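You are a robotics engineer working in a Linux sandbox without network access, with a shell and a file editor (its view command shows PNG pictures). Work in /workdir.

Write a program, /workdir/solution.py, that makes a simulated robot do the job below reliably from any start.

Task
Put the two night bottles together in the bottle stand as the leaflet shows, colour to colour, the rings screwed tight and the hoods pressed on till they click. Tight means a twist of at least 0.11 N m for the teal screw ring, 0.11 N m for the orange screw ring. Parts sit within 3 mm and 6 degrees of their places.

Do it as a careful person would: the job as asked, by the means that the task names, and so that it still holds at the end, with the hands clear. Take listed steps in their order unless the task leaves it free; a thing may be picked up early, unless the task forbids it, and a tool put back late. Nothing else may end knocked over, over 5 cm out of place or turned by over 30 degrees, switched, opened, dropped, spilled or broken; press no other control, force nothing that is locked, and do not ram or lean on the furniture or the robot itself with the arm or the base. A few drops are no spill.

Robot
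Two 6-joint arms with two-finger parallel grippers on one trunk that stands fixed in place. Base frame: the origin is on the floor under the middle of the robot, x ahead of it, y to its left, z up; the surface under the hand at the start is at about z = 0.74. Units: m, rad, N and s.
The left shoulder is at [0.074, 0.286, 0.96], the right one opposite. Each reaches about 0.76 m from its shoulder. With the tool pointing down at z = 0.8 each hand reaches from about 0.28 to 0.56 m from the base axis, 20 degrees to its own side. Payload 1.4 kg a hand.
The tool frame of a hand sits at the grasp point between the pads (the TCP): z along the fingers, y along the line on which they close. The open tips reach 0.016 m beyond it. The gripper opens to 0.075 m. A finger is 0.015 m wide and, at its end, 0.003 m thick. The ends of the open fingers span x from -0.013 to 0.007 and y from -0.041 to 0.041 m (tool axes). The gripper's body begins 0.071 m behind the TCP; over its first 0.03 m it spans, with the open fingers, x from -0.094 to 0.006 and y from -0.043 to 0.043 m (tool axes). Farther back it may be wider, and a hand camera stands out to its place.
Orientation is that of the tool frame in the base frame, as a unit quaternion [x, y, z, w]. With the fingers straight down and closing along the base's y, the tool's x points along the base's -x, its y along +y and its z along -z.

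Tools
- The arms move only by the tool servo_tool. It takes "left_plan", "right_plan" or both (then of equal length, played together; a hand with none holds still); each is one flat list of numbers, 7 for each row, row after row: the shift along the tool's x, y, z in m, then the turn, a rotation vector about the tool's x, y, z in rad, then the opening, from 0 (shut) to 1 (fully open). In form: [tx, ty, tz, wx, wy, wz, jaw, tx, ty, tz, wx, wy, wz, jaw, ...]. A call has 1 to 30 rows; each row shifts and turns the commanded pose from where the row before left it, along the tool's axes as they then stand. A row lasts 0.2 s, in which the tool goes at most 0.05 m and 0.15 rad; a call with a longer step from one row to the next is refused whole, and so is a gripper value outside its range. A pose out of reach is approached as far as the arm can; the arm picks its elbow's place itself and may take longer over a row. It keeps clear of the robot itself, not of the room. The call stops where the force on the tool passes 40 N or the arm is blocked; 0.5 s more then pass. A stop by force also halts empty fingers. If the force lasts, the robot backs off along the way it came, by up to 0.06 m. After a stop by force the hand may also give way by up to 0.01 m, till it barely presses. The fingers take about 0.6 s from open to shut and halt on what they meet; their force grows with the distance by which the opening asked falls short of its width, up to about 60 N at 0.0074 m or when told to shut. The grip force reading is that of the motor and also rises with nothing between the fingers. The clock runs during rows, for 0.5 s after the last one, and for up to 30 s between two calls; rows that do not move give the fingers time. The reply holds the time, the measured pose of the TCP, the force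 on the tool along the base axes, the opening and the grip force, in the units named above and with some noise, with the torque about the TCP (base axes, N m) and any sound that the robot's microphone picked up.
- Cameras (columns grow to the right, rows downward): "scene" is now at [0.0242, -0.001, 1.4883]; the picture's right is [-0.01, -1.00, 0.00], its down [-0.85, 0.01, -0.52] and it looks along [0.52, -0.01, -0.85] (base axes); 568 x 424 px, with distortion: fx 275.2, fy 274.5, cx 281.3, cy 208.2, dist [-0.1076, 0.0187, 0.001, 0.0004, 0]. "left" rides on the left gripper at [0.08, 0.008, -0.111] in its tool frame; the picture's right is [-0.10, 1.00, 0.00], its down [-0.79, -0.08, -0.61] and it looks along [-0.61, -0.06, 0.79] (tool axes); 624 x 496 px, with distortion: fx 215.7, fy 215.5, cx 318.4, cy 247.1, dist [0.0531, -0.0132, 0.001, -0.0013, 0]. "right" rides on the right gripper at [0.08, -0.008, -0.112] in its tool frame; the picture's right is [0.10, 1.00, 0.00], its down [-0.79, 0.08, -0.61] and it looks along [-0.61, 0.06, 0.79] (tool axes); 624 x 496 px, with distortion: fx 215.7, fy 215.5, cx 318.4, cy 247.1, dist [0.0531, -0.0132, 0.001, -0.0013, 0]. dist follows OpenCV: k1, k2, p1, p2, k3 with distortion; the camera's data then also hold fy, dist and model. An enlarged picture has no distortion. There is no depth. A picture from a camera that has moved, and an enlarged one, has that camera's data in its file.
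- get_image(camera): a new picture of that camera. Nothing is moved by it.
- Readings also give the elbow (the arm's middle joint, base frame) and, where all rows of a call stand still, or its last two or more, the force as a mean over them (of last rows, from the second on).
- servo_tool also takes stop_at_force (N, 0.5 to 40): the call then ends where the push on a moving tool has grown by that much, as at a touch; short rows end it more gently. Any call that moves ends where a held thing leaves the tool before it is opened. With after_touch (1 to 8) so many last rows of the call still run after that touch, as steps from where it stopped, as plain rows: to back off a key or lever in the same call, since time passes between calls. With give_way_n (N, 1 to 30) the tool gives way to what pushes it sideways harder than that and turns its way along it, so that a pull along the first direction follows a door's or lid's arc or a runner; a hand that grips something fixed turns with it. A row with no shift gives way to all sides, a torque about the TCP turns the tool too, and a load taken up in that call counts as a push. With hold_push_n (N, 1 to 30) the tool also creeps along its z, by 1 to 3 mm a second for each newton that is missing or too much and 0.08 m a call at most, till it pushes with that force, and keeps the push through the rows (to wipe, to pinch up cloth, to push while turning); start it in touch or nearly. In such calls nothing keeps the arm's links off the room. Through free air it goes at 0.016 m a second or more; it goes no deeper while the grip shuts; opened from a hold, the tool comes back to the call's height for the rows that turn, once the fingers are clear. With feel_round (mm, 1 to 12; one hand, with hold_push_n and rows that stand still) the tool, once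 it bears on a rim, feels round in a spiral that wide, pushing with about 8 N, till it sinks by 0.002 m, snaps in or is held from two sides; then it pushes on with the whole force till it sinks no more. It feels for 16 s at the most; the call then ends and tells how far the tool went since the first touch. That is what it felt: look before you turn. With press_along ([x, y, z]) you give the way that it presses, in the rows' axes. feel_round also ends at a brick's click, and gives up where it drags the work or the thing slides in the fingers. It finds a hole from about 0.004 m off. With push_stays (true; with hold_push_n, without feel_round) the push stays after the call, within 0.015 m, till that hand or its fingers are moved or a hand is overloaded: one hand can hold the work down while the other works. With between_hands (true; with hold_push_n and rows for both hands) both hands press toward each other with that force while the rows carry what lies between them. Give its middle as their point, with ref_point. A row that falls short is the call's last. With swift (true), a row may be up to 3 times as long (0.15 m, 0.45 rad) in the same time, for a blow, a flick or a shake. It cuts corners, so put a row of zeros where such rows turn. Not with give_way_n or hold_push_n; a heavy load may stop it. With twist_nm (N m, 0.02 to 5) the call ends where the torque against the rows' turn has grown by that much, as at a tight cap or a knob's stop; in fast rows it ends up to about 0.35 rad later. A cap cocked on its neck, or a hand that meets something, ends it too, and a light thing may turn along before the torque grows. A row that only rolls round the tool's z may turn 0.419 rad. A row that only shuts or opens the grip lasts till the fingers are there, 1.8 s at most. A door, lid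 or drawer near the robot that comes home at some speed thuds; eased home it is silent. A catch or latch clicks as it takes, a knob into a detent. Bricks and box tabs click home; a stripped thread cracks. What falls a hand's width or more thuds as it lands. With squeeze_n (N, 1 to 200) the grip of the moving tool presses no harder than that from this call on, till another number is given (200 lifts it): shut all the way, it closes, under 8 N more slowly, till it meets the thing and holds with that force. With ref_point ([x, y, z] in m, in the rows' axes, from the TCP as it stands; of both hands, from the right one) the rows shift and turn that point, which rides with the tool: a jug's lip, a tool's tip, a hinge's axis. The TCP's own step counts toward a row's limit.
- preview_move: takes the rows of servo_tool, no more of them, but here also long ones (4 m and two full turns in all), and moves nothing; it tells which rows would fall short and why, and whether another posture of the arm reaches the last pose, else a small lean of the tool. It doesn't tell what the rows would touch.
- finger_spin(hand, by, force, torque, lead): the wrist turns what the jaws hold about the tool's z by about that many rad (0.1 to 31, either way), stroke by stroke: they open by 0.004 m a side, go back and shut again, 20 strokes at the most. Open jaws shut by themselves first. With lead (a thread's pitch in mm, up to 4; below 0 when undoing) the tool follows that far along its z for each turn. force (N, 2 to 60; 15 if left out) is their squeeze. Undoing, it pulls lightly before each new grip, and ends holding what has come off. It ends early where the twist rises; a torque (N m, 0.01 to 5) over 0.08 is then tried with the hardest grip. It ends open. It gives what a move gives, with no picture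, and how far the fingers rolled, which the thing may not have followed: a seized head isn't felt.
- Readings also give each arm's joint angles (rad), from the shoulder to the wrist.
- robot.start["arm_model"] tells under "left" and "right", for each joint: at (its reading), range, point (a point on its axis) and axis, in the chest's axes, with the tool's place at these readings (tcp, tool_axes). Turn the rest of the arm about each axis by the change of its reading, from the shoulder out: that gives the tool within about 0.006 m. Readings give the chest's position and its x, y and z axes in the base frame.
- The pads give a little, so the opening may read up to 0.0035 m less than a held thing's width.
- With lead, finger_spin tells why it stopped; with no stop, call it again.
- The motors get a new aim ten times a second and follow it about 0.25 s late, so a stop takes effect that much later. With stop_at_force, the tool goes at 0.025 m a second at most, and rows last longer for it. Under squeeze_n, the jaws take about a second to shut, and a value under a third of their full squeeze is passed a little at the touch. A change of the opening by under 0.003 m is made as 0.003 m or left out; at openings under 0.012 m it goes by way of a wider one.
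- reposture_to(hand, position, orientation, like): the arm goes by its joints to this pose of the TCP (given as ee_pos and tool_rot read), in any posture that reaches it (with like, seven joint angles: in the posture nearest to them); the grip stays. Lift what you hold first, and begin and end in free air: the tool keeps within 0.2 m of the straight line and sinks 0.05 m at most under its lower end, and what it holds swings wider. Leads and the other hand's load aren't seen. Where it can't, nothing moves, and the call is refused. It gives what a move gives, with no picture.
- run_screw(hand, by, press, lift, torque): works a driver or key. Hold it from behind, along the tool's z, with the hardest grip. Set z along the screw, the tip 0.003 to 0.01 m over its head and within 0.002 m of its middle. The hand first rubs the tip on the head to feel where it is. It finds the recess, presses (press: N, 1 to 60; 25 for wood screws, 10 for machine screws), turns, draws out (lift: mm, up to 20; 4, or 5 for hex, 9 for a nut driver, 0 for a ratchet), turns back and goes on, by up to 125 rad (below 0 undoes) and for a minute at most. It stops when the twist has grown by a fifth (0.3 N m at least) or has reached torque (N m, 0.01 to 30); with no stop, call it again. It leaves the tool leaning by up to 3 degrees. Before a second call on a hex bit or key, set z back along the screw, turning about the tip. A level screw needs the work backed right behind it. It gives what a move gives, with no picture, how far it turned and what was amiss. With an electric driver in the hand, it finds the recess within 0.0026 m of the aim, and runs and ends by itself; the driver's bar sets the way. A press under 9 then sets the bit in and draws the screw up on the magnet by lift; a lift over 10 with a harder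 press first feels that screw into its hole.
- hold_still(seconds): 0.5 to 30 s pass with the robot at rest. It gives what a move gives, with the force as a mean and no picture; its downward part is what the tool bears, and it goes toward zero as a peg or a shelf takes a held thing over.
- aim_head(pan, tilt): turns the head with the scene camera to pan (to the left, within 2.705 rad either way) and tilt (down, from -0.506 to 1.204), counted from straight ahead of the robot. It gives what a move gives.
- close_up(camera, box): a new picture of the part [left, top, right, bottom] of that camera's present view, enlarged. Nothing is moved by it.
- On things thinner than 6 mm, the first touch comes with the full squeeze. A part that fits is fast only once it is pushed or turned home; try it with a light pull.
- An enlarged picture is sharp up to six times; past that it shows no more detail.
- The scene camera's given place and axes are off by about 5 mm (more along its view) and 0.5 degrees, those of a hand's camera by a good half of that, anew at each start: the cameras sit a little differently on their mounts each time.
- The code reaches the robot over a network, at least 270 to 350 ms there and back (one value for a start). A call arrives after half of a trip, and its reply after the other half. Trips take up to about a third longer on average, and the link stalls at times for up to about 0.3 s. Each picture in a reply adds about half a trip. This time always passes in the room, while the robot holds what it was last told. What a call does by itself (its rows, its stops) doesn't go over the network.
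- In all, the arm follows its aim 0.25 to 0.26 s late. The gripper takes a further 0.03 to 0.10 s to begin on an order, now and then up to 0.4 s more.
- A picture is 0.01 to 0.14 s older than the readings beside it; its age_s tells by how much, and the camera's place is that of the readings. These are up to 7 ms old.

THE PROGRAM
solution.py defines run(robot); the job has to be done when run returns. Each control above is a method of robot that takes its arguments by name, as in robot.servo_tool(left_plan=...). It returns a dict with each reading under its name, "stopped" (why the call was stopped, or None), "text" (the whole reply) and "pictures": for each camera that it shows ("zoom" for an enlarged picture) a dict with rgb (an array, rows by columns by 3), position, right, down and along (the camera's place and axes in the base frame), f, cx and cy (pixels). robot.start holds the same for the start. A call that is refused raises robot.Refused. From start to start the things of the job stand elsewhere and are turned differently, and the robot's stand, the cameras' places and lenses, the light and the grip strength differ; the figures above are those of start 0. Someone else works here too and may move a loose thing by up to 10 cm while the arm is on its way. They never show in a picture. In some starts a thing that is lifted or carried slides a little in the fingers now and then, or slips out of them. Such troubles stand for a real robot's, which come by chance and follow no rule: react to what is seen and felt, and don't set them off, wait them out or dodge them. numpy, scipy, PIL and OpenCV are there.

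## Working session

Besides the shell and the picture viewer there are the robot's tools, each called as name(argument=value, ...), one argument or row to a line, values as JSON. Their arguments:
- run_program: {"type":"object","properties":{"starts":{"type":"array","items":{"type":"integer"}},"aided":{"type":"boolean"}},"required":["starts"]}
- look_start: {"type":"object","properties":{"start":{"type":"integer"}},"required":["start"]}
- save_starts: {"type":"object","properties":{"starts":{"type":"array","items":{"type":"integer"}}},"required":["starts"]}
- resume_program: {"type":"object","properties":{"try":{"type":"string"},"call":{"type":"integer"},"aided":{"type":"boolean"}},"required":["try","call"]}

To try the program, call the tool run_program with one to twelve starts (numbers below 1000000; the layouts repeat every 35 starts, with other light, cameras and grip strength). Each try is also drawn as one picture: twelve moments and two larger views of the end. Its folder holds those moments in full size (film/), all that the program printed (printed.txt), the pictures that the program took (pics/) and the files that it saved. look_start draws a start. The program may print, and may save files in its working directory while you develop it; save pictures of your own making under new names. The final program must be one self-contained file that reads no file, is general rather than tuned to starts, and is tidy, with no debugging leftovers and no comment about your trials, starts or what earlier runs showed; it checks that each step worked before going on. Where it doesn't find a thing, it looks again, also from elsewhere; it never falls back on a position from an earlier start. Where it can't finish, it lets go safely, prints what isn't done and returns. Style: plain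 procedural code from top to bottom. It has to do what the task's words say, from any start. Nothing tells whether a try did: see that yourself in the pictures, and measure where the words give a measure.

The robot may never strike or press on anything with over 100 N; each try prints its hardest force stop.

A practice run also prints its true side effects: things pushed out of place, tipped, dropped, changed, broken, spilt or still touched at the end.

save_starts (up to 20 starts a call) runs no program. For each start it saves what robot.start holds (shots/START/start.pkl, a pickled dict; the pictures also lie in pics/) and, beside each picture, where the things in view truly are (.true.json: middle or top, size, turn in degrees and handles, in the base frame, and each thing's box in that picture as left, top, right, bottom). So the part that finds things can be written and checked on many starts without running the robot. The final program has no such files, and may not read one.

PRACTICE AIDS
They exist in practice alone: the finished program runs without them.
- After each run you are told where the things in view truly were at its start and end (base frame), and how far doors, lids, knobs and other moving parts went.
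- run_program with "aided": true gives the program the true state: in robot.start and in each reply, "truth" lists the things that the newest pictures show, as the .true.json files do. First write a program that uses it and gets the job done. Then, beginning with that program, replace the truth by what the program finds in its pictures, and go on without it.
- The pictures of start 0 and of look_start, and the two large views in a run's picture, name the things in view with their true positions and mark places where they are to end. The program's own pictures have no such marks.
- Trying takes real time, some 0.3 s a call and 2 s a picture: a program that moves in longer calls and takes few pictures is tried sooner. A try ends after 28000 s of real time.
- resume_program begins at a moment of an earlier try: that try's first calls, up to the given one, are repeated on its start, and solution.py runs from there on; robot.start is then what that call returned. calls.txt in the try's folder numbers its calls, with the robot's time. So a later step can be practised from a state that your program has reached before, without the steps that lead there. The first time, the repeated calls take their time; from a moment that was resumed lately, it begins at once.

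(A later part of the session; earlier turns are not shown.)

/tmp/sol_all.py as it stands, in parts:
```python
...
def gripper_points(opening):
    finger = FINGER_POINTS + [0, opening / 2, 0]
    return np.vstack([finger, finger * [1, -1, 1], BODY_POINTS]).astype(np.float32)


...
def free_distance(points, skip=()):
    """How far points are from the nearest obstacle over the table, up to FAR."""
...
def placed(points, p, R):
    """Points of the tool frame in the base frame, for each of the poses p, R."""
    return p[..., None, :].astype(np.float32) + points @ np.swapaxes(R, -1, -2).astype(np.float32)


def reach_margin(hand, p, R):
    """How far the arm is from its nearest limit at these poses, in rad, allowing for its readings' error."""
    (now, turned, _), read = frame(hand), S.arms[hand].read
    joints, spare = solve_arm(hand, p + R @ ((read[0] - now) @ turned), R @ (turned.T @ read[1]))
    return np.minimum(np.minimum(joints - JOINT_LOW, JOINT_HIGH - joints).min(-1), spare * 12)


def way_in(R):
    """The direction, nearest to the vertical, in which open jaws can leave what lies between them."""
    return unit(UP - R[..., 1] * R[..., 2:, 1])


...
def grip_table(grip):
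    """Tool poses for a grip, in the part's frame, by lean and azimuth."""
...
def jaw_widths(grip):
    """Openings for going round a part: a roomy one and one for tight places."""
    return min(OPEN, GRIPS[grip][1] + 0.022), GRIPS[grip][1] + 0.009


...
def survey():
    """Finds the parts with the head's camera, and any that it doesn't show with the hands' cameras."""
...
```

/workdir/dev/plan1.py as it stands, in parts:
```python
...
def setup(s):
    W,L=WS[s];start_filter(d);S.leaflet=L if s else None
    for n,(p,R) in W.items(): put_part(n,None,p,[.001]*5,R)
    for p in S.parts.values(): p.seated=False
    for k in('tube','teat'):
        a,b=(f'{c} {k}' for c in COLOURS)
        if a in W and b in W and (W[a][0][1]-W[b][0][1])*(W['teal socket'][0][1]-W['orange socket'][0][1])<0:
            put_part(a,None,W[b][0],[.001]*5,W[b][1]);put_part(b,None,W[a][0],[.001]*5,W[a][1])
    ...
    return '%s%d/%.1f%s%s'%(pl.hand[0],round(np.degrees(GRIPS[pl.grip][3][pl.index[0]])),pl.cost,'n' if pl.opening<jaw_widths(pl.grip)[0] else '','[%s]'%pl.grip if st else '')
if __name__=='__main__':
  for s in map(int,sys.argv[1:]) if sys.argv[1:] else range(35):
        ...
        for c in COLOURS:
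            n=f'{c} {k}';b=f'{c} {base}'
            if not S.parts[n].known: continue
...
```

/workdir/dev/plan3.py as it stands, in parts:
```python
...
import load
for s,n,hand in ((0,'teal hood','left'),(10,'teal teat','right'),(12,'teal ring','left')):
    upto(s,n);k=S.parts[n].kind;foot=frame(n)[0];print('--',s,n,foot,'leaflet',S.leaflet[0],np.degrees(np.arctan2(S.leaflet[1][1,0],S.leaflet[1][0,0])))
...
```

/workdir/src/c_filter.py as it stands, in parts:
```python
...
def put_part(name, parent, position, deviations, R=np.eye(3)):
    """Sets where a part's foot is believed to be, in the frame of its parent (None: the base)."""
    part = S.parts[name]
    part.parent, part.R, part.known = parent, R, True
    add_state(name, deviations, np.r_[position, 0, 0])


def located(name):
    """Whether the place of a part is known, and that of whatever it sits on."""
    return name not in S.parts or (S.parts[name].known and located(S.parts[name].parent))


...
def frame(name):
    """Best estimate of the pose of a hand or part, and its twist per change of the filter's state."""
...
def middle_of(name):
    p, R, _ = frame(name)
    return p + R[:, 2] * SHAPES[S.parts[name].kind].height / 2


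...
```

```bash
cd /workdir/dev; cat > plan2.py <<'E'
from plan1 import *
def upto(s,target):
    setup(s)
    for k,(base,h,depth,_) in SEATS.items():
        for c in COLOURS:
            n=f'{c} {k}'
            if k==target.split()[1]: return
            put_part(n,f'{c} {base}',UP*h,[.001]*5);S.parts[n].seated=True
def show(n,top=4):
    k=S.parts[n].kind;start=frame(n)[:2]
    print(n,'at',np.round(start[0],3),'axis',np.round(start[1][:,2],2),'leaflet',S.leaflet and S.leaflet[0])
    print('   near:',[(m,np.round(middle_of(m)[:2],3).tolist()) for m in S.parts if m!=n and located(m) and S.parts[m].parent is None and np.linalg.norm((middle_of(m)-middle_of(n))[:2])<.13])
    for g in (k,*SPARE_GRIPS.get(k,())):
        rows=[]
        for hand in SIDE:
            p,R=grip_table(g);p,R=start[0]+p@start[1].T,start[1]@R;way=way_in(R)
            m=np.min([reach_margin(hand,p+sh,R) for sh in(-.004*UP,way*.04,UP*.045)],0)
            pts=gripper_points(jaw_widths(g)[1]);need=np.interp(pts[:,2],[-.06,.01],[.007,.002])
            for i,j in np.argwhere((m>0.03)&(way[...,2]>.5)&(R[...,2,2]<.1)):
                c=placed(pts,p[i,j]+way[i,j]*np.array([0,.012,.03,.055])[:,None],R[i,j]);fd=free_distance(c,[n])-need;t=c[0,:,2]-TABLE-need
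                rows.append((min(fd.min(),t.min()),'%s lean %d az %d slant %d m %.2f table %.1f %s obst %.1f %s'%(hand,round(np.degrees(GRIPS[g][3][i])),j*10,np.degrees(np.arccos(-R[i,j,2,2])),m[i,j],t.min()*1000,np.round(pts[t.argmin()]*1000),fd.min()*1000,np.round(pts[fd.min(0).argmin()]*1000))))
        for r in sorted(rows)[::-1][:top]: print('   ',g,r[1])
if __name__=='__main__':
  for s,n in ((10,'teal teat'),(7,'teal tube'),(26,'orange tube'),(11,'teal tube'),(19,'orange tube')):
    upto(s,n);print('--',s);show(n)
E
python3 plan2.py; cd ..; python3 - <<'E'
import cv2,pickle,numpy as np
ims=[]
for s in (42,61,46,54):
    d=pickle.load(open(f'/workdir/runs/018_start{s}/survey.pkl','rb'));ims.append(cv2.resize(d['pics'][3]['rgb'][...,::-1],(568,424)))
im=cv2.imread('/workdir/shots/10/pics/000_scene.png');ims.append(cv2.resize(im[60:272,200:484],(568,424),interpolation=cv2.INTER_CUBIC))
im=cv2.imread('/workdir/shots/12/pics/000_scene.png');ims.append(cv2.resize(im[60:272,100:384],(568,424),interpolation=cv2.INTER_CUBIC))
cv2.imwrite('/workdir/v/m.png',np.vstack([np.hstack(ims[:3]),np.hstack(ims[3:])]))
E
```

```text
-- 10
teal teat at [ 0.712 -0.2    0.74 ] axis [0. 0. 1.] leaflet [ 0.704 -0.018  0.74 ]
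   near: []
    teat right lean 50 az 0 slant 49 m 0.44 table 1.9 [ 97. -26. -98.] obst -12.4 [-5. 23. 16.]
    teat right lean 43 az 0 slant 42 m 0.13 table 3.0 [ 6. 20. 16.] obst -12.8 [-5. 23. 16.]
    teat right lean 50 az 10 slant 49 m 0.47 table 1.9 [ 97. -26. -98.] obst -14.7 [ -5. -20.  16.]
    teat right lean 43 az 10 slant 42 m 0.15 table 3.0 [ 6. 20. 16.] obst -15.1 [ -5. -20.  16.]
-- 7
teal tube at [0.67  0.17  0.743] axis [-0.91 -0.05  0.41] leaflet [0.699  0.0831 0.74  ]
   near: [('teal sleeve', [0.583, 0.142]), ('orange tube', [0.6, 0.056]), ('orange sleeve', [0.6, 0.206])]
    tube right lean 58 az 130 slant 47 m 0.08 table 14.7 [ 6. 18. 16.] obst -4.2 [ -2.  16. -28.]
    tube right lean 50 az 130 slant 47 m 0.19 table 15.2 [-5. 18. 16.] obst -4.2 [ -2.  16. -28.]
    tube right lean 58 az 120 slant 56 m 0.31 table 13.5 [ 6. 18. 16.] obst -4.7 [-12. -16. -28.]
    tube right lean 43 az 140 slant 41 m 0.05 table 15.9 [-5. 18. 16.] obst -4.7 [ -2.  16. -28.]
    tube's stem right lean 55 az 70 slant 94 m 0.08 table -81.7 [ 111.   26. -116.] obst -7.0 [-33.  38. -66.]
    tube's end left lean 45 az 250 slant 56 m 0.04 table -6.9 [  6. -13.  16.] obst -7.0 [-13.  10. -66.]
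    tube's end left lean 37 az 250 slant 56 m 0.11 table -7.1 [ -5. -13.  16.] obst -7.0 [-13.  10. -66.]
    tube's end left lean 30 az 250 slant 57 m 0.16 table -9.2 [-94. -44. -57.] obst -7.0 [  7.  10. -66.]
    tube's end left lean 30 az 70 slant 80 m 0.44 table -56.6 [ 111.   26. -116.] obst -7.0 [-33.  38. -66.]
-- 26
orange tube at [0.599 0.062 0.743] axis [-0.15  0.96  0.24] leaflet [ 0.7367 -0.0097  0.74  ]
   near: [('teal socket', [0.51, 0.156]), ('teal sleeve', [0.642, 0.111]), ('orange socket', [0.51, 0.044]), ('orange sleeve', [0.636, 0.178])]
    tube left lean 43 az 100 slant 33 m 0.22 table 9.0 [-94. -41. -45.] obst -3.3 [  6.  44. -57.]
    tube left lean 50 az 100 slant 26 m 0.21 table 11.4 [ -5. -18.  16.] obst -3.8 [ -8. -44. -57.]
    tube left lean 58 az 100 slant 18 m 0.18 table 11.2 [ -5. -18.  16.] obst -4.4 [-13. -41. -45.]
    tube left lean -30 az 280 slant 46 m 0.36 table 10.6 [ 6. 18. 16.] obst -4.4 [-13.  41. -45.]
    tube's stem right lean 85 az 50 slant 48 m 0.21 table -5.0 [ 6. 13. 16.] obst -7.0 [-94.  10. -66.]
    tube's stem right lean 85 az 40 slant 58 m 0.39 table -5.8 [ 6. 13. 16.] obst -7.0 [-94.  10. -66.]
    tube's stem right lean 115 az 70 slant 47 m 0.39 table -3.3 [ 6. 13. 16.] obst -7.0 [-33.  38. -66.]
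    tube's stem right lean 115 az 60 slant 53 m 0.74 table -4.7 [ 6. 13. 16.] obst -7.0 [-33.  10. -66.]
    tube's end right lean 115 az 80 slant 42 m 0.03 table -5.9 [ 6. 13. 16.] obst -7.0 [-33.  38. -66.]
    tube's end left lean 70 az 90 slant 10 m 0.05 table -3.0 [-5. 13. 16.] obst -7.0 [-94.  44. -72.]
    tube's end left lean 70 az 80 slant 18 m 0.09 table -4.9 [-5. 13. 16.] obst -7.0 [-94.  38. -66.]
    tube's end left lean 70 az 70 slant 27 m 0.14 table -6.5 [-5. 13. 16.] obst -7.0 [-94.  24. -66.]
-- 11
teal tube at [0.651 0.027 0.742] axis [-0.91  0.15  0.39] leaflet [0.6964 0.0268 0.74  ]
   near: [('teal sleeve', [0.573, 0.008]), ('orange tube', [0.626, 0.134]), ('orange sleeve', [0.576, 0.073])]
    tube right lean 36 az 100 slant 59 m 0.54 table 12.2 [-5. 18. 16.] obst 2.8 [  7. -16. -28.]
    tube right lean 43 az 110 slant 52 m 0.38 table 12.8 [-5. 18. 16.] obst -2.0 [ 6. 16. 16.]
    tube right lean 36 az 110 slant 53 m 0.40 table 12.4 [-5. 18. 16.] obst -2.0 [ 6. 16. 16.]
    tube right lean 43 az 100 slant 59 m 0.51 table 12.3 [ 6. 18. 16.] obst -2.2 [  7. -16. -28.]
    tube's stem right lean 70 az 100 slant 64 m 0.36 table -1.7 [ 6. 13. 16.] obst -6.3 [-37. -15. -57.]
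    tube's stem right lean 55 az 110 slant 52 m 0.28 table -0.5 [ 6. 13. 16.] obst -6.5 [-33. -10. -66.]
    tube's stem right lean 70 az 110 slant 55 m 0.17 table -1.2 [ 6. 13. 16.] obst -6.8 [-37. -15. -57.]
    tube's stem right lean 55 az 120 slant 44 m 0.14 table 0.3 [-5. 13. 16.] obst -6.8 [-23.   0. -57.]
    tube's end right lean 55 az 120 slant 44 m 0.12 table -6.8 [-5. 13. 16.] obst -7.0 [-33.  10. -66.]
    tube's end right lean 45 az 130 slant 38 m 0.05 table -6.6 [-5. 13. 16.] obst -7.0 [-33.  10. -66.]
    tube's end right lean 45 az 120 slant 45 m 0.18 table -7.2 [-5. 13. 16.] obst -7.0 [-33.  10. -66.]
    tube's end right lean 45 az 110 slant 52 m 0.32 table -7.4 [-5. 13. 16.] obst -7.0 [-33.  10. -66.]
-- 19
orange tube at [0.632 0.066 0.744] axis [ 0.27 -0.93  0.24] leaflet [0.677 0.221 0.74 ]
   near: [('teal sleeve', [0.568, 0.068]), ('orange sleeve', [0.578, 0.134])]
    tube right lean 68 az 320 slant 34 m 0.08 table 4.3 [ -5. -18.  16.] obst 12.9 [-5. 18. 16.]
    tube right lean 78 az 320 slant 34 m 0.15 table 3.5 [  6. -18.  16.] obst 12.8 [-5. 18. 16.]
    tube right lean 58 az 330 slant 44 m 0.27 table 2.8 [ -5. -18.  16.] obst 16.0 [-5. 18. 16.]
    tube right lean 68 az 330 slant 43 m 0.45 table 2.8 [ -5. -18.  16.] obst 15.6 [-5. 18. 16.]
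    tube's stem right lean 70 az 320 slant 34 m 0.06 table -1.9 [ -5. -13.  16.] obst 21.0 [-5. 13. 16.]
    tube's stem right lean 85 az 320 slant 35 m 0.08 table -2.2 [  6. -13.  16.] obst 12.3 [  48.  -12. -105.]
    tube's stem right lean 70 az 330 slant 43 m 0.43 table -2.9 [ -5. -13.  16.] obst 22.8 [  7. -21. -20.]
    tube's stem left lean 100 az 310 slant 34 m 0.17 table -1.2 [  6. -13.  16.] obst -3.1 [  80.    0. -105.]
    tube's end right lean 70 az 320 slant 34 m 0.03 table -6.2 [ -5. -13.  16.] obst 12.0 [  7. -21. -20.]
    tube's end left lean 115 az 300 slant 41 m 0.44 table -4.2 [  6. -13.  16.] obst -6.8 [-23. -44. -57.]
    tube's end left lean 115 az 310 slant 46 m 0.82 table -6.0 [  6. -13.  16.] obst -7.0 [-13. -38. -66.]
    tube's end left lean 100 az 310 slant 34 m 0.32 table -5.5 [  6. -13.  16.] obst -7.0 [  7. -38. -66.]
```

View /workdir/v/m.png

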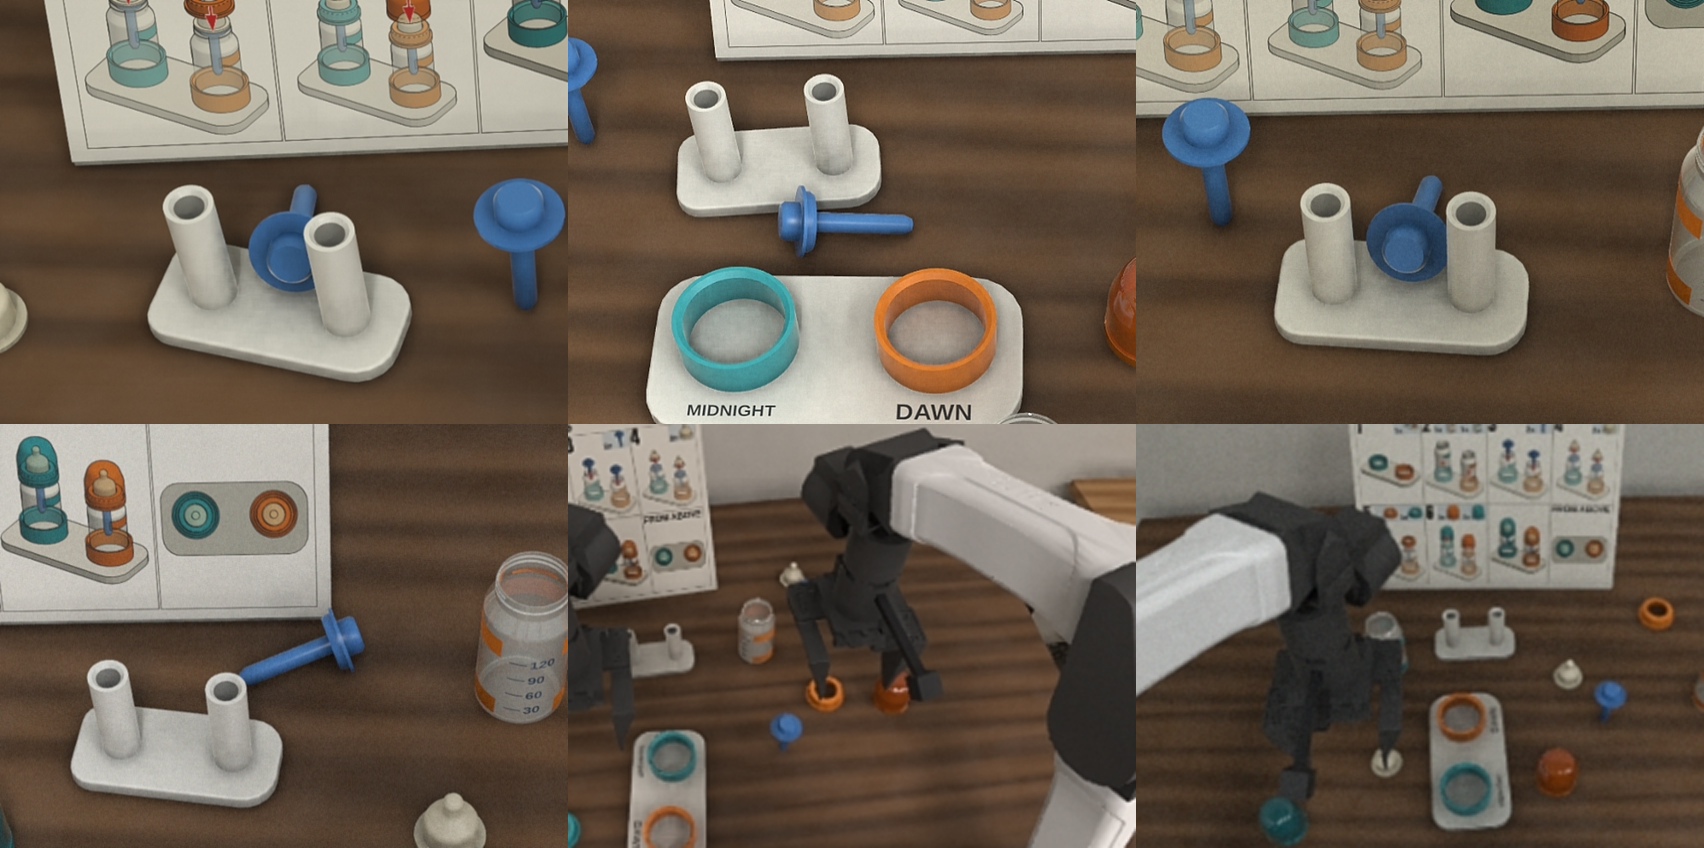

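```bash
cd /workdir && ls -la src src_v1 dev && wc -l src/*.py && cat src/a_geometry.py
```

```text
dev:
total 36668
drwxr-xr-x  3 agent agent     4096 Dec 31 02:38 .
drwxr-xr-x 10 agent agent     4096 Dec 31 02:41 ..
drwxr-xr-x  2 agent agent     4096 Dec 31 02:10 __pycache__
-rw-r--r--  1 agent agent     4856 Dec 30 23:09 base.py
-rw-r--r--  1 agent agent    61602 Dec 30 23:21 calib.pkl
-rw-r--r--  1 agent agent     2634 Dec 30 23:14 calib1.py
-rw-r--r--  1 agent agent     1777 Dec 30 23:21 calib2.py
-rw-r--r--  1 agent agent     1247 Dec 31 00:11 col1.py
-rw-r--r--  1 agent agent     2014 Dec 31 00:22 det1.py
-rw-r--r--  1 agent agent     6371 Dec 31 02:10 devrun.py
-rw-r--r--  1 agent agent      268 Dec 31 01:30 ed.py
-rw-r--r--  1 agent agent     2281 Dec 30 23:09 exp2.py
-rw-r--r--  1 agent agent     1160 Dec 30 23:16 exp3.py
-rw-r--r--  1 agent agent      820 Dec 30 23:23 fing0.py
-rw-r--r--  1 agent agent     3262 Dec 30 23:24 fing1.py
-rw-r--r--  1 agent agent      936 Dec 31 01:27 fric0.py
-rw-r--r--  1 agent agent      530 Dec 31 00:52 fric1.py
-rw-r--r--  1 agent agent     1049 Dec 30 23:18 grip1.py
-rw-r--r--  1 agent agent     2011 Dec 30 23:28 harness.py
-rw-r--r--  1 agent agent     1493 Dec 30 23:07 kin0.py
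-rw-r--r--  1 agent agent     1965 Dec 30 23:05 lay.py
-rw-r--r--  1 agent agent      485 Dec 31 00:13 leaf.py
-rw-r--r--  1 agent agent     1464 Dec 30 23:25 load.py
-rw-r--r--  1 agent agent     1285 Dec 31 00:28 mkstates.py
-rw-r--r--  1 agent agent     2128 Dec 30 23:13 model1.py
-rw-r--r--  1 agent agent     3029 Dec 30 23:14 model2.py
-rw-r--r--  1 agent agent      754 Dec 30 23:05 mont.py
-rw-r--r--  1 agent agent     4390 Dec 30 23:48 ph1.py
-rw-r--r--  1 agent agent     1275 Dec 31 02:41 plan1.py
-rw-r--r--  1 agent agent     1724 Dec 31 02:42 plan2.py
-rw-r--r--  1 agent agent      770 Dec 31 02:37 plan3.py
-rw-r--r--  1 agent agent      705 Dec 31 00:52 plot.py
-rw-r--r--  1 agent agent       48 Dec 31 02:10 resume.json
-rw-r--r--  1 agent agent      854 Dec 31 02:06 scr1.py
-rw-r--r--  1 agent agent      371 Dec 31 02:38 st1.py
-rw-r--r--  1 agent agent      824 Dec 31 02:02 stiff0.py
-rw-r--r--  1 agent agent      557 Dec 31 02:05 stiff1.py
-rw-r--r--  1 agent agent      758 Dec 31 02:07 stiff2.py
-rw-r--r--  1 agent agent      846 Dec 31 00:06 surv0.py
-rw-r--r--  1 agent agent      341 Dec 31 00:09 sv1.py
-rw-r--r--  1 agent agent      697 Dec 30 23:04 truth.py
-rw-r--r--  1 agent agent 37201486 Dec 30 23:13 views.pkl
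-rw-r--r--  1 agent agent     5409 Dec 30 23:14 vis0.py
-rw-r--r--  1 agent agent    90851 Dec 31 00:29 worlds.pkl

src:
total 104
drwxr-xr-x  2 agent agent  4096 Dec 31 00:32 .
drwxr-xr-x 10 agent agent  4096 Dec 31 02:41 ..
-rw-r--r--  1 agent agent  9282 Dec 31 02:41 a_geometry.py
-rw-r--r--  1 agent agent 12430 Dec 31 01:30 b_vision.py
-rw-r--r--  1 agent agent  8801 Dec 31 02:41 c_filter.py
-rw-r--r--  1 agent agent  6884 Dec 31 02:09 d_motion.py
-rw-r--r--  1 agent agent 11138 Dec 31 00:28 e_search.py
-rw-r--r--  1 agent agent 14020 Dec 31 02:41 f_plan.py
-rw-r--r--  1 agent agent 19293 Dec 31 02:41 g_steps.py

src_v1:
total 100
drwxr-xr-x  2 agent agent  4096 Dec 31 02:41 .
drwxr-xr-x 10 agent agent  4096 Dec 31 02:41 ..
-rw-r--r--  1 agent agent  8332 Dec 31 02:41 a_geometry.py
-rw-r--r--  1 agent agent 12430 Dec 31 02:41 b_vision.py
-rw-r--r--  1 agent agent  8689 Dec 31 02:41 c_filter.py
-rw-r--r--  1 agent agent  6884 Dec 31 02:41 d_motion.py
-rw-r--r--  1 agent agent 11138 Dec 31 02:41 e_search.py
-rw-r--r--  1 agent agent 10104 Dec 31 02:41 f_plan.py
-rw-r--r--  1 agent agent 19675 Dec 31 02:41 g_steps.py
  177 src/a_geometry.py
  232 src/b_vision.py
  212 src/c_filter.py
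  175 src/d_motion.py
  223 src/e_search.py
  267 src/f_plan.py
  428 src/g_steps.py
 1714 total
"""Assemble two baby bottles in their stand: bottles, vent tubes, teats, screw rings, hoods.

Every part is a solid of revolution, found by fitting its outline in the pictures. One Kalman
filter holds the parts' poses together with the errors of the cameras and of the arms' readings.
"""
from contextlib import suppress
from types import SimpleNamespace

import cv2
import numpy as np
from scipy.spatial import ConvexHull
from scipy.spatial.transform import Rotation

# ---------------------------------------------------------------- dimensions

TABLE = 0.74
TABLE_AREA = (0.18, 0.85), (-0.62, 0.62)
LEAFLET = (0.15, 0.42, 0.26)        # how far it leans back, its width, its height
UP = np.array([0.0, 0.0, 1.0])
SIDE = {"left": 1, "right": -1}
OTHER = {"left": "right", "right": "left"}
COLOURS = ("teal", "orange")

# Profiles of the parts: (radius, height) in mm, from the foot outwards and up.
PROFILES = {
    "socket": [(28, 12), (33.2, 12), (33.2, 36), (30.8, 36), (28, 33), (28, 12)],
    "bottle": [(0, 0), (25, 0), (27.5, 3), (27.5, 75), (20.5, 85), (20.5, 100), (0, 100)],
    "tube": [(0, 0), (3.3, 0), (5.8, 5), (5.8, 60.5), (16, 60.5), (17.6, 66.5), (21, 66.5), (21, 68.5),
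             (11.2, 68.5), (11.2, 77.5), (10, 79), (0, 79)],
    "teat": [(0, 0), (21, 0), (21, 2.5), (15.8, 2.5), (15.4, 16), (12, 21.5), (5, 27), (4.3, 30),
             (5.5, 34), (4.5, 37), (2.5, 38), (0, 38)],
    "ring": [(22.5, 0), (28.5, 0), (28.5, 3.7), (25.3, 3.7), (24.2, 17), (17, 17), (17, 14),
             (22.5, 14), (22.5, 0)],
    "hood": [(0, 0), (29, 0), (29, 7), (28.3, 7.5), (27.3, 30), (24.6, 40), (22, 47), (17.4, 52),
             (12, 54), (0, 54)],
    "sleeve": [(7, 8), (10.6, 8), (10.6, 74), (7, 74), (7, 8)],
}
# The plates under the two sockets and the two sleeves: length, width, thickness, corner radius.
PLATES = {"socket": (0.21, 0.104, 0.012, 0.02), "sleeve": (0.124, 0.06, 0.008, 0.016)}
# How far a part that is not upright can be tilted when it is at rest (degrees).
TILTS = {"bottle": (90, 180), "tube": (76, 67, 136, 180), "teat": (114, 180), "ring": (180,), "hood": (92, 180)}
CLEAR_ABOVE = {"bottle": 80}        # the glass neck's rim is too faint beside its thread to be of use
PRINTED_LINES = {"bottle": [(27.5, 19), (27.5, 57), (27.5, 70)]}

# The grips: the fingertips' height over the part's foot, its width there, the squeeze in N, and the
# angles between the tool and the part's axis that the part's shape allows.
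FROM_ABOVE = np.radians([-30, -15, 0, 10, 20, 28, 36, 43, 50, 58, 68, 78, 90])
ALL_ROUND = np.r_[np.radians([-90, -75, -60, -45]), FROM_ABOVE]
FROM_BELOW = np.radians([-150, -135, -120, -105, 55, 70, 85, 100, 115, 130, 145])
GRIPS = {"bottle": (0.055, 0.055, 25, ALL_ROUND), "tube": (0.0706, 0.0224, 15, FROM_ABOVE),
         "teat": (0.005, 0.0316, 7, FROM_ABOVE), "ring": (0.0073, 0.0503, 15, FROM_ABOVE),
         "hood": (0.014, 0.056, 18, ALL_ROUND), "ring's flange": (-0.006, 0.056, 40, FROM_ABOVE),
         "tube's stem": (0.026, 0.0116, 15, FROM_BELOW),
         "tube's end": (0.008, 0.0116, 15, np.r_[np.radians([-90, 30, 37, 45]), FROM_BELOW])}
SPARE_GRIPS = {"tube": ("tube's stem", "tube's end")}       # good for moving a part, not for fitting it
# Tilts (degrees) at which a part may be let go on the table, each with the tilt that it then settles at.
RELEASES = {"bottle": ((0, 0), (90, 90)), "tube": ((76, 76), (92, 76)), "teat": ((0, 0), (35, 0), (114, 114)),
            "ring": ((0, 0), (45, 0)), "hood": ((0, 0), (25, 0), (92, 92), (110, 92))}
SOFT = ("bottle", "teat", "hood")
# Where a part goes, in the leaflet's order: onto what, its foot's height over that one's foot, how far
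# it reaches over what is there, and how much of that way is a close fit.
SEATS = {"bottle": ("socket", 0.012, 0.024, 0.024), "tube": ("bottle", 0.0335, 0.0665, 0.007),
         "teat": ("bottle", 0.102, 0.011, 0.011), "ring": ("bottle", 0.0955, 0.045, 0.01),
         "hood": ("bottle", 0.095, 0.045, 0.014)}
THREAD_PITCH, TIGHT_HEIGHT = 0.004, 0.091

# The arm: link lengths (m), joint ranges (rad), and the hand camera's place in the tool frame.
UPPER_ARM, FOREARM, FOREARM_BEND = 0.264, np.hypot(0.245, 0.06), np.arctan2(0.06, 0.245)
WRIST_LINK, WRIST_TO_TCP = 0.074, np.array([0.044, 0.0, 0.1663])
JOINT_LOW = np.array([-2.58, -1.536, 0.035, -1.536, 0.035, -2.059])
JOINT_HIGH = np.array([3.02, 2.059, 3.054, 1.536, 3.107, 2.059])
JOINT_STIFFNESS = np.array([300, 460, 370, 16, 10, 10])     # N m per rad
OPEN = 0.075

# The gripper as convex pieces, each a list of slabs (z, x from, x to, y from, y to) in mm.
# A finger's y counts outwards from its pad.
FINGER_PIECES = [[(16, -5, 6.5, 0, 2.7), (-12, -30, 6.5, 0, 7.7)],
                 [(-12, -30, 6.5, 0, 7.7), (-36, -58, 7, 0, 18)],
                 [(-36, -58, 7, 0, 18), (-45, -94, 7, 0, 25), (-66, -94, 7, 0, 28)]]
BODY_PIECES = [[(-57, -94, 6, -44, 44), (-102, -94, 6, -44, 44)],
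               [(-102, -74, -14, -30, 30), (-200, -74, -14, -30, 30)],
               [(-105, -15, 80, -12, 12), (-125, -15, 80, -12, 12)],
               [(-98, 92, 97, -26, 26), (-116, 68, 111, -26, 26), (-142, 68, 78, -26, 26)]]
# A finger's outline as the hand's camera sees it.
FINGER_OUTLINE = np.array([(-29.8, 0.8, -12.3), (-14.4, -0.1, 4.8), (-4.6, 0, 15.6), (5.5, 0, 15.5),
                           (6.1, 2.7, 16.1), (6.3, 7.6, -11.9), (6.6, 15.4, -31.4)]) / 1000

S = SimpleNamespace()      # everything that the program knows during one run


# ---------------------------------------------------------------- rotations and kinematics

def unit(v):
    return v / (np.linalg.norm(v, axis=-1, keepdims=True) + 1e-12)


def rot(vector):
    return cv2.Rodrigues(np.asarray(vector, float))[0]


def rotvec(R):
    return Rotation.from_matrix(R).as_rotvec()


def turn_onto(a, b):
    """The smallest rotation that takes direction a to direction b."""
    axis = np.cross(a, b)
    return rot(unit(axis) * np.arctan2(np.linalg.norm(axis), a @ b))


def about(point, R=np.eye(3)):
    """Maps a shift and a turn about point, in the axes R, to a twist about the base origin."""
    M = np.kron(np.eye(2), R)
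    M[:3, 3:] = np.cross(point, R.T).T
    return M


def tool_axes(azimuth, lean):
    """Tool orientation with level jaws, the fingers leaning from straight down towards azimuth."""
    azimuth, lean = np.broadcast_arrays(np.asarray(azimuth, float), np.asarray(lean, float))
    ca, sa, cl, sl = np.cos(azimuth), np.sin(azimuth), np.cos(lean), np.sin(lean)
    return np.stack([np.stack([-ca * cl, -sa * cl, -sl], -1), np.stack([-sa, ca, 0 * ca], -1),
                     np.stack([ca * sl, sa * sl, -cl], -1)], -1)


def shoulder(hand):
    return np.array([0.06, 0.3 * SIDE[hand], 0.96])


def solve_arm(hand, p, R):
    """Joint angles for tool poses (any leading shape), and the length that the arm has to spare."""
    side, z = SIDE[hand], R[..., 2]
    wrist = p - R @ WRIST_TO_TCP - shoulder(hand)
    yaw = np.arctan2(wrist[..., 1], wrist[..., 0])
    out = np.stack([np.cos(yaw), np.sin(yaw), 0 * yaw], -1)
    pitch = np.arctan2((z * out).sum(-1), z[..., 2]) % (2 * np.pi)
    u = np.hypot(wrist[..., 0], wrist[..., 1]) - 0.02 - WRIST_LINK * np.sin(pitch)
    v = wrist[..., 2] - WRIST_LINK * np.cos(pitch)
    span = np.hypot(u, v)
    bend = np.arccos(np.clip((span ** 2 - UPPER_ARM ** 2 - FOREARM ** 2) / (2 * UPPER_ARM * FOREARM), -1, 1))
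    lift = np.arctan2(u, v) - np.arctan2(FOREARM * np.sin(bend), UPPER_ARM + FOREARM * np.cos(bend))
    elbow = bend + FOREARM_BEND
    swing = np.pi / 2 + side * np.arcsin(np.clip((z * np.cross(UP, out)).sum(-1), -1, 1))
    zero = np.cos(pitch)[..., None] * out - np.sin(pitch)[..., None] * UP
    roll = -side * np.arctan2((R[..., 0] * np.cross(z, zero)).sum(-1), (R[..., 0] * zero).sum(-1))
    return np.stack([-side * yaw, lift, elbow, pitch - lift - elbow, swing, roll], -1), UPPER_ARM + FOREARM - span


def arm_frames(hand, q):
    """A point on each joint's axis, the axes, and the tool pose for joint angles q."""
    side = SIDE[hand]
    out = np.array([np.cos(q[0]), -side * np.sin(q[0]), 0.0])
    across = np.cross(UP, out)
    pitch = q[1] + q[2] + q[3]
    upper, fore, link, zero = (np.sin(a) * out + np.cos(a) * UP
                               for a in (q[1], q[1] + q[2] - FOREARM_BEND, pitch, pitch + np.pi / 2))
    points = np.cumsum([shoulder(hand), 0.02 * out, UPPER_ARM * upper, FOREARM * fore,
                        WRIST_LINK * link, np.zeros(3)], axis=0)
    z = np.sin(q[4]) * link - side * np.cos(q[4]) * across
    x = np.cos(q[5]) * zero - side * np.sin(q[5]) * np.cross(z, zero)
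    R = np.stack([x, np.cross(z, x), z], -1)
    axes = np.array([-side * UP, across, across, across, -side * zero, -side * z])
    return points, axes, points[5] + R @ WRIST_TO_TCP, R


def slab_corners(slabs):
    return np.array([(x, y, z) for z, x0, x1, y0, y1 in slabs for x in (x0, x1) for y in (y0, y1)]) / 1000


def gripper_faces(opening):
    """Face equations of the gripper's convex pieces in the tool frame."""
    pieces = [slab_corners(slabs) for slabs in BODY_PIECES]
    pieces += [(slab_corners(slabs) + [0, opening / 2, 0]) * [1, side, 1]
               for slabs in FINGER_PIECES for side in (1, -1)]
    return [ConvexHull(piece).equations for piece in pieces]
```

```bash
cd /workdir && cat src/b_vision.py
```

```text
# ---------------------------------------------------------------- pictures

def make_view(camera, picture):
    """A picture with its camera model, as read, and its colour gradients."""
    u, _, vt = np.linalg.svd(np.stack([picture["right"], picture["down"], picture["along"]], -1))
    rgb = cv2.GaussianBlur(picture["rgb"].astype(np.float32), (0, 0), 0.8)
    red, green, blue = np.moveaxis(rgb / np.float32(0.8 * np.median(rgb[::4, ::4]) + 40), -1, 0)
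    opponent = np.dstack([(red + green + blue) * 0.23, (red - green) * 1.3, (red + green) / 2 - blue])
    return SimpleNamespace(
        camera=camera, read=(np.array(picture["position"], float), u @ vt), rgb=rgb,
        f=np.array([picture["f"], picture.get("fy", picture["f"])]), c=np.array([picture["cx"], picture["cy"]]),
        dist=np.array(picture.get("dist", np.zeros(5))), size=np.array(rgb.shape[1::-1]),
        gx=cv2.Sobel(opponent, cv2.CV_32F, 1, 0, scale=0.125), gy=cv2.Sobel(opponent, cv2.CV_32F, 0, 1, scale=0.125))


def project(view, X):
    Y = (X - view.p) @ view.R
    depth = np.maximum(Y[..., 2], 1e-3)
    x, y = Y[..., 0] / depth, Y[..., 1] / depth
    k1, k2, p1, p2, k3 = view.dist
    r2 = np.minimum(x * x + y * y, 4.0)
    k = 1 + r2 * (k1 + r2 * (k2 + r2 * k3))
    return np.stack([x * k + 2 * p1 * x * y + p2 * (r2 + 2 * x * x),
                     y * k + p1 * (r2 + 2 * y * y) + 2 * p2 * x * y], -1) * view.f + view.c


def in_picture(view, X, border=4):
    uv = project(view, X)
    return (unit(X - view.p) @ view.R[:, 2] > 0.5) & np.all((uv > border) & (uv < view.size - 1 - border), -1)


def sample(image, uv):
    """Image values at pixels uv, an array of shape (rows, columns, 2)."""
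    uv = uv.astype(np.float32)
    return cv2.remap(image, uv[..., 0], uv[..., 1], cv2.INTER_LINEAR)


def edge_strength(view, uv, normal):
    gradient = sample(view.gx, uv) * normal[..., :1] + sample(view.gy, uv) * normal[..., 1:]
    return np.sqrt(np.einsum("...i,...i", gradient, gradient))


def nearest_edges(view, uv, normal, reach):
    """For each outline point: how far along its normal the likeliest edge lies, and how clear it is."""
    steps = np.arange(-np.ceil(2.5 * reach + 1), np.ceil(2.5 * reach + 1) + 0.1, 0.5)
    g = edge_strength(view, uv[:, None] + normal[:, None] * steps[:, None], normal[:, None])
    peak = (g[:, 1:-1] >= g[:, :-2]) & (g[:, 1:-1] > g[:, 2:])
    score = peak * np.minimum(g[:, 1:-1], 0.06) * np.exp(-0.5 * (steps[1:-1] / reach) ** 2)
    best = score.argmax(1) + 1
    mass = np.exp(-0.5 * (steps - steps[best][:, None]) ** 2) * g ** 2
    clear = np.clip((g[np.arange(len(g)), best] - 0.008) / 0.025, 0, 1) * (score.max(1) > 0)
    return (mass * steps).sum(1) / (mass.sum(1) + 1e-12), clear


# ---------------------------------------------------------------- outlines of the parts

def make_shape(kind):
    corners = np.array(PROFILES[kind], float) / 1000
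    sides = np.diff(corners, axis=0)
    solid = np.zeros((440, 160), np.uint8)          # the cross-section, at 0.25 mm a cell
    cv2.fillPoly(solid, [np.round(corners * 64000).astype(np.int32)], 1, shift=4)
    skin = [(r * np.cos(a), r * np.sin(a), h) for corner, side in zip(corners, sides)
            for r, h in np.linspace(corner, corner + side, int(np.linalg.norm(side) / 0.002) + 1, endpoint=False)
            for a in np.linspace(0, 2 * np.pi, int(np.pi * r / 0.001) + 1, endpoint=False)]
    around = np.pad(1 - solid, ((160, 160), (0, 160)), constant_values=1)
    return SimpleNamespace(distance=cv2.distanceTransform(around, cv2.DIST_L2, 5)[::4, ::4] / 4000,
                           corners=corners, sides=sides, skin=np.array(skin), normals=unit(sides[:, ::-1] * [1, -1]),
                           solid=cv2.erode(solid, np.ones((3, 3), np.uint8)) > 0,
                           lines=np.array(PRINTED_LINES.get(kind, [])) / 1000, clear=CLEAR_ABOVE.get(kind, 999) / 1000,
                           radius=corners[:, 0].max(), height=corners[:, 1].max())


SHAPES = {kind: make_shape(kind) for kind in PROFILES}


def hidden_by(shape, points, eye):
    """Which points the shape hides from the eye; all in the shape's frame."""
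    way = unit(eye - points)
    to_middle = UP * shape.height / 2 - points
    along = (to_middle * way).sum(-1)
    bound = np.hypot(shape.radius, shape.height / 2)
    near = (np.linalg.norm(np.cross(to_middle, way), axis=-1) < bound) & (along > -bound)
    steps = np.maximum(along[near, None] - bound, 0) + np.arange(0.0012, 2 * bound, 0.0012)
    Y = (points[near, None] + way[near, None] * steps[..., None]) * 4000
    r, h = (np.hypot(Y[..., 0], Y[..., 1]) + 0.8).astype(int), np.round(Y[..., 2]).astype(int)
    hidden = np.zeros(len(points), bool)
    hidden[near] = (shape.solid[np.clip(h, 0, 439), np.minimum(r, 159)] & (h >= 0)).any(1)
    return hidden


def outline(shape, eye, step):
    """Points and tangents of the silhouette and the creases that the eye sees, in the shape's frame."""
    distance, bearing = np.hypot(eye[0], eye[1]) + 1e-9, np.arctan2(eye[1], eye[0])
    rows = []                                       # radius, height, angle, tangent (out, round, up)
    for i, ((r, h), side, normal) in enumerate(zip(shape.corners, shape.sides, shape.normals)):
        length = np.linalg.norm(side)
        if abs(normal[0]) > 1e-3 and length > 0.0012:
            cosine = (r - normal[1] * (eye[2] - h) / normal[0]) / distance
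            count = max(1, int(length / step))
            if abs(cosine) < 1:
                rows += [(r + side[0] * t, h + side[1] * t, sign * np.arccos(cosine), side[0], 0, side[1])
                         for t in (np.arange(count) + 0.5) / count for sign in (1, -1)]
        if r > 0 and h < shape.clear:
            before = shape.normals[i - 1]
            angles = np.linspace(0, 2 * np.pi, max(8, int(2 * np.pi * r / step)), endpoint=False)
            a, b = (n[0] * (distance * np.cos(angles) - r) + n[1] * (eye[2] - h) > 0 for n in (before, normal))
            convex = before[0] * normal[1] > before[1] * normal[0]
            shown = ((a != b) & convex) | (a & b & (before @ normal < 0.75))
            rows += [(r, h, angle, 0, 1, 0) for angle in angles[shown]]
    rows += [(r, h, angle, 0, 1, 0) for r, h in shape.lines for angle in np.arange(-1.2, 1.2, step / r)]
    rows = np.array(rows)
    out = np.stack([np.cos(rows[:, 2] + bearing), np.sin(rows[:, 2] + bearing), np.zeros(len(rows))], -1)
    points = rows[:, :1] * out + rows[:, 1:2] * UP
    tangents = unit(rows[:, 3:4] * out + rows[:, 4:5] * np.cross(UP, out) + rows[:, 5:] * UP)
    seen = ~hidden_by(shape, points, eye)
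    return points[seen], tangents[seen]


def hidden_by_arm(hand, points, eye, own_camera):
    """Which points a hand, or its arm, hides from the eye."""
    p, R, _ = frame(hand)
    start, end = (points - p) @ R, (eye - p) @ R
    hidden = np.zeros(len(points), bool)
    faces = gripper_faces(S.reply[hand + "_opening"])
    for piece in faces[:2] + faces[4:] if own_camera else faces:
        a = start @ piece[:, :3].T + piece[:, 3] - (0.0015 if own_camera else 0.006)
        b = end @ piece[:, :3].T + piece[:, 3] - (0.0015 if own_camera else 0.006)
        t = a / (a - b + 1e-12)
        hidden |= np.where(a > b, t, 0).max(1) < np.minimum(np.where(a < b, t, 1).min(1), 1)
    if not own_camera:
        way = unit(eye - points)
        for ball in arm_balls(hand, S.arms[hand].joints):
            hidden |= (np.linalg.norm(np.cross(ball - points, way), axis=1) < 0.055) & \
                      (np.linalg.norm(ball - eye) < np.linalg.norm(points - eye, axis=1))
    return hidden


def arm_balls(hand, q):
    """Centres of balls of about 5 cm radius that cover the arm from the shoulder to the wrist."""
    points, axes, _, _ = arm_frames(hand, q)
    return np.vstack([np.linspace(points[1], points[2], 6), np.linspace(points[2], points[3], 6)[1:],
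                      (points[3] + points[4]) / 2, points[4] + 0.04 * SIDE[hand] * axes[4]])


def squash(name):
    """How the jaws deform a soft part that they hold."""
    part = S.parts[name]
    if not (part.known and part.parent in SIDE and part.kind in SOFT):
        return np.eye(3)
    across = frame(part.parent)[1][:, 1]
    share = np.clip((S.reply[part.parent + "_opening"] + 0.0004) / GRIPS[part.kind][1], 0.6, 1)
    return np.eye(3) - (1 - share) * np.outer(across, across)


def visible_outline(view, name, p, R):
    """The outline of a part at pose p, R, without what other things hide, and the share that is left."""
    shape = SHAPES[S.parts[name].kind]
    step = np.clip(4 * np.linalg.norm(p - view.p) / view.f[0], 0.0015, 0.004)
    M = squash(name) @ R
    points, tangents = outline(shape, np.linalg.solve(M, view.p - p), step)
    points, tangents = p + points @ M.T, tangents @ M.T
    seen = in_picture(view, points)
    for other, part in S.parts.items():
        if other != name and located(other) and seen.any():
            po, Ro, _ = frame(other)
            seen[seen] = ~hidden_by(SHAPES[part.kind], (points[seen] - po) @ Ro, (view.p - po) @ Ro)
    for hand in SIDE:
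        if seen.any():
            seen[seen] = ~hidden_by_arm(hand, points[seen], view.p, hand == view.camera)
    return points[seen], tangents[seen], seen.mean()


def outline_in_picture(view, points, tangents):
    """Pixels, edge normals, and each pixel's movement per twist of the points about the base origin."""
    uv = project(view, points)
    slope = np.stack([project(view, points + 1e-5 * axis) - uv for axis in np.eye(3)], -1) / 1e-5
    along = unit(np.einsum("nij,nj->ni", slope, tangents))
    return uv, along[:, ::-1] * [1, -1], np.concatenate([slope, np.cross(points[:, None], slope)], -1)


def best_shift(view, uv, normal, spread):
    """The shift of an outline, of covariance spread in pixels, that lays it best on the picture's edges."""
    reach = np.minimum(3.5 * np.sqrt(np.diag(spread)) + 1.5, 90)
    step = 1.5 if reach.max() < 45 else 2.2
    grid = np.stack(np.meshgrid(*(np.arange(-(r // step), r // step + 1) * step for r in reach)), -1).reshape(-1, 2)
    cost = np.einsum("ni,ij,nj->n", grid, np.linalg.inv(spread + np.eye(2)), grid)
    grid, cost = grid[cost < 13], cost[cost < 13]
    every = max(1, len(uv) // 90)
    strength = edge_strength(view, uv[None, ::every] + grid[:, None], normal[None, ::every])
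    return grid[np.argmax(np.minimum(strength / 0.05, 1).mean(1) - 0.004 * cost)]


def moved(twist, points, pivot):
    """Points after a twist about the base origin, applied as a true rotation about the pivot."""
    return pivot + twist[:3] + np.cross(twist[3:], pivot) + (points - pivot) @ rot(twist[3:]).T


def fit_outline(view, trace, pivot, spread):
    """Fits the outline trace(twist) to the picture, for a twist of prior covariance spread.

    Returns the twist, its information matrix and vector from the picture alone, and the share of
    the outline that lies on edges."""
    twist = np.zeros(6)
    points, tangents = trace(twist)
    if len(points) < 12:
        return None
    uv, normal, motion = outline_in_picture(view, points, tangents)
    middle = motion.mean(0)
    in_pixels = middle @ spread @ middle.T
    twist = spread @ middle.T @ np.linalg.solve(in_pixels + 0.25 * np.eye(2), best_shift(view, uv, normal, in_pixels))
    rest = spread - spread @ middle.T @ np.linalg.solve(in_pixels + np.eye(2), middle @ spread)
    wide = np.clip(np.sqrt(np.einsum("nij,jk,nik->n", motion, rest, motion).max()), 1.5, 6)
    prior = np.linalg.inv(spread)
    for number, reach in enumerate(np.geomspace(wide, 1.0, 6)):
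        if number in (0, 3):
            base = twist
            traced, tangents = trace(base)
            if len(traced) < 12:
                return None
        points = moved(twist - base, traced, pivot)
        uv, normal, motion = outline_in_picture(view, points, tangents)
        J = np.einsum("ni,nij->nj", normal, motion)
        offset, clear = nearest_edges(view, uv, normal, reach)
        target = offset + J @ twist
        for _ in range(4):
            weight = clear / (1 + ((target - J @ twist) / (0.7 * reach)) ** 2) ** 2 / max(1.0, reach / 1.5) ** 2
            H, b = J.T @ (J * weight[:, None]), J.T @ (weight * target)
            twist = np.linalg.solve(H + prior, b)
    return SimpleNamespace(twist=twist, H=H, b=b, count=len(points), uv=uv,
                           quality=np.mean(clear * (np.abs(target - J @ twist) < 1.0)))
```

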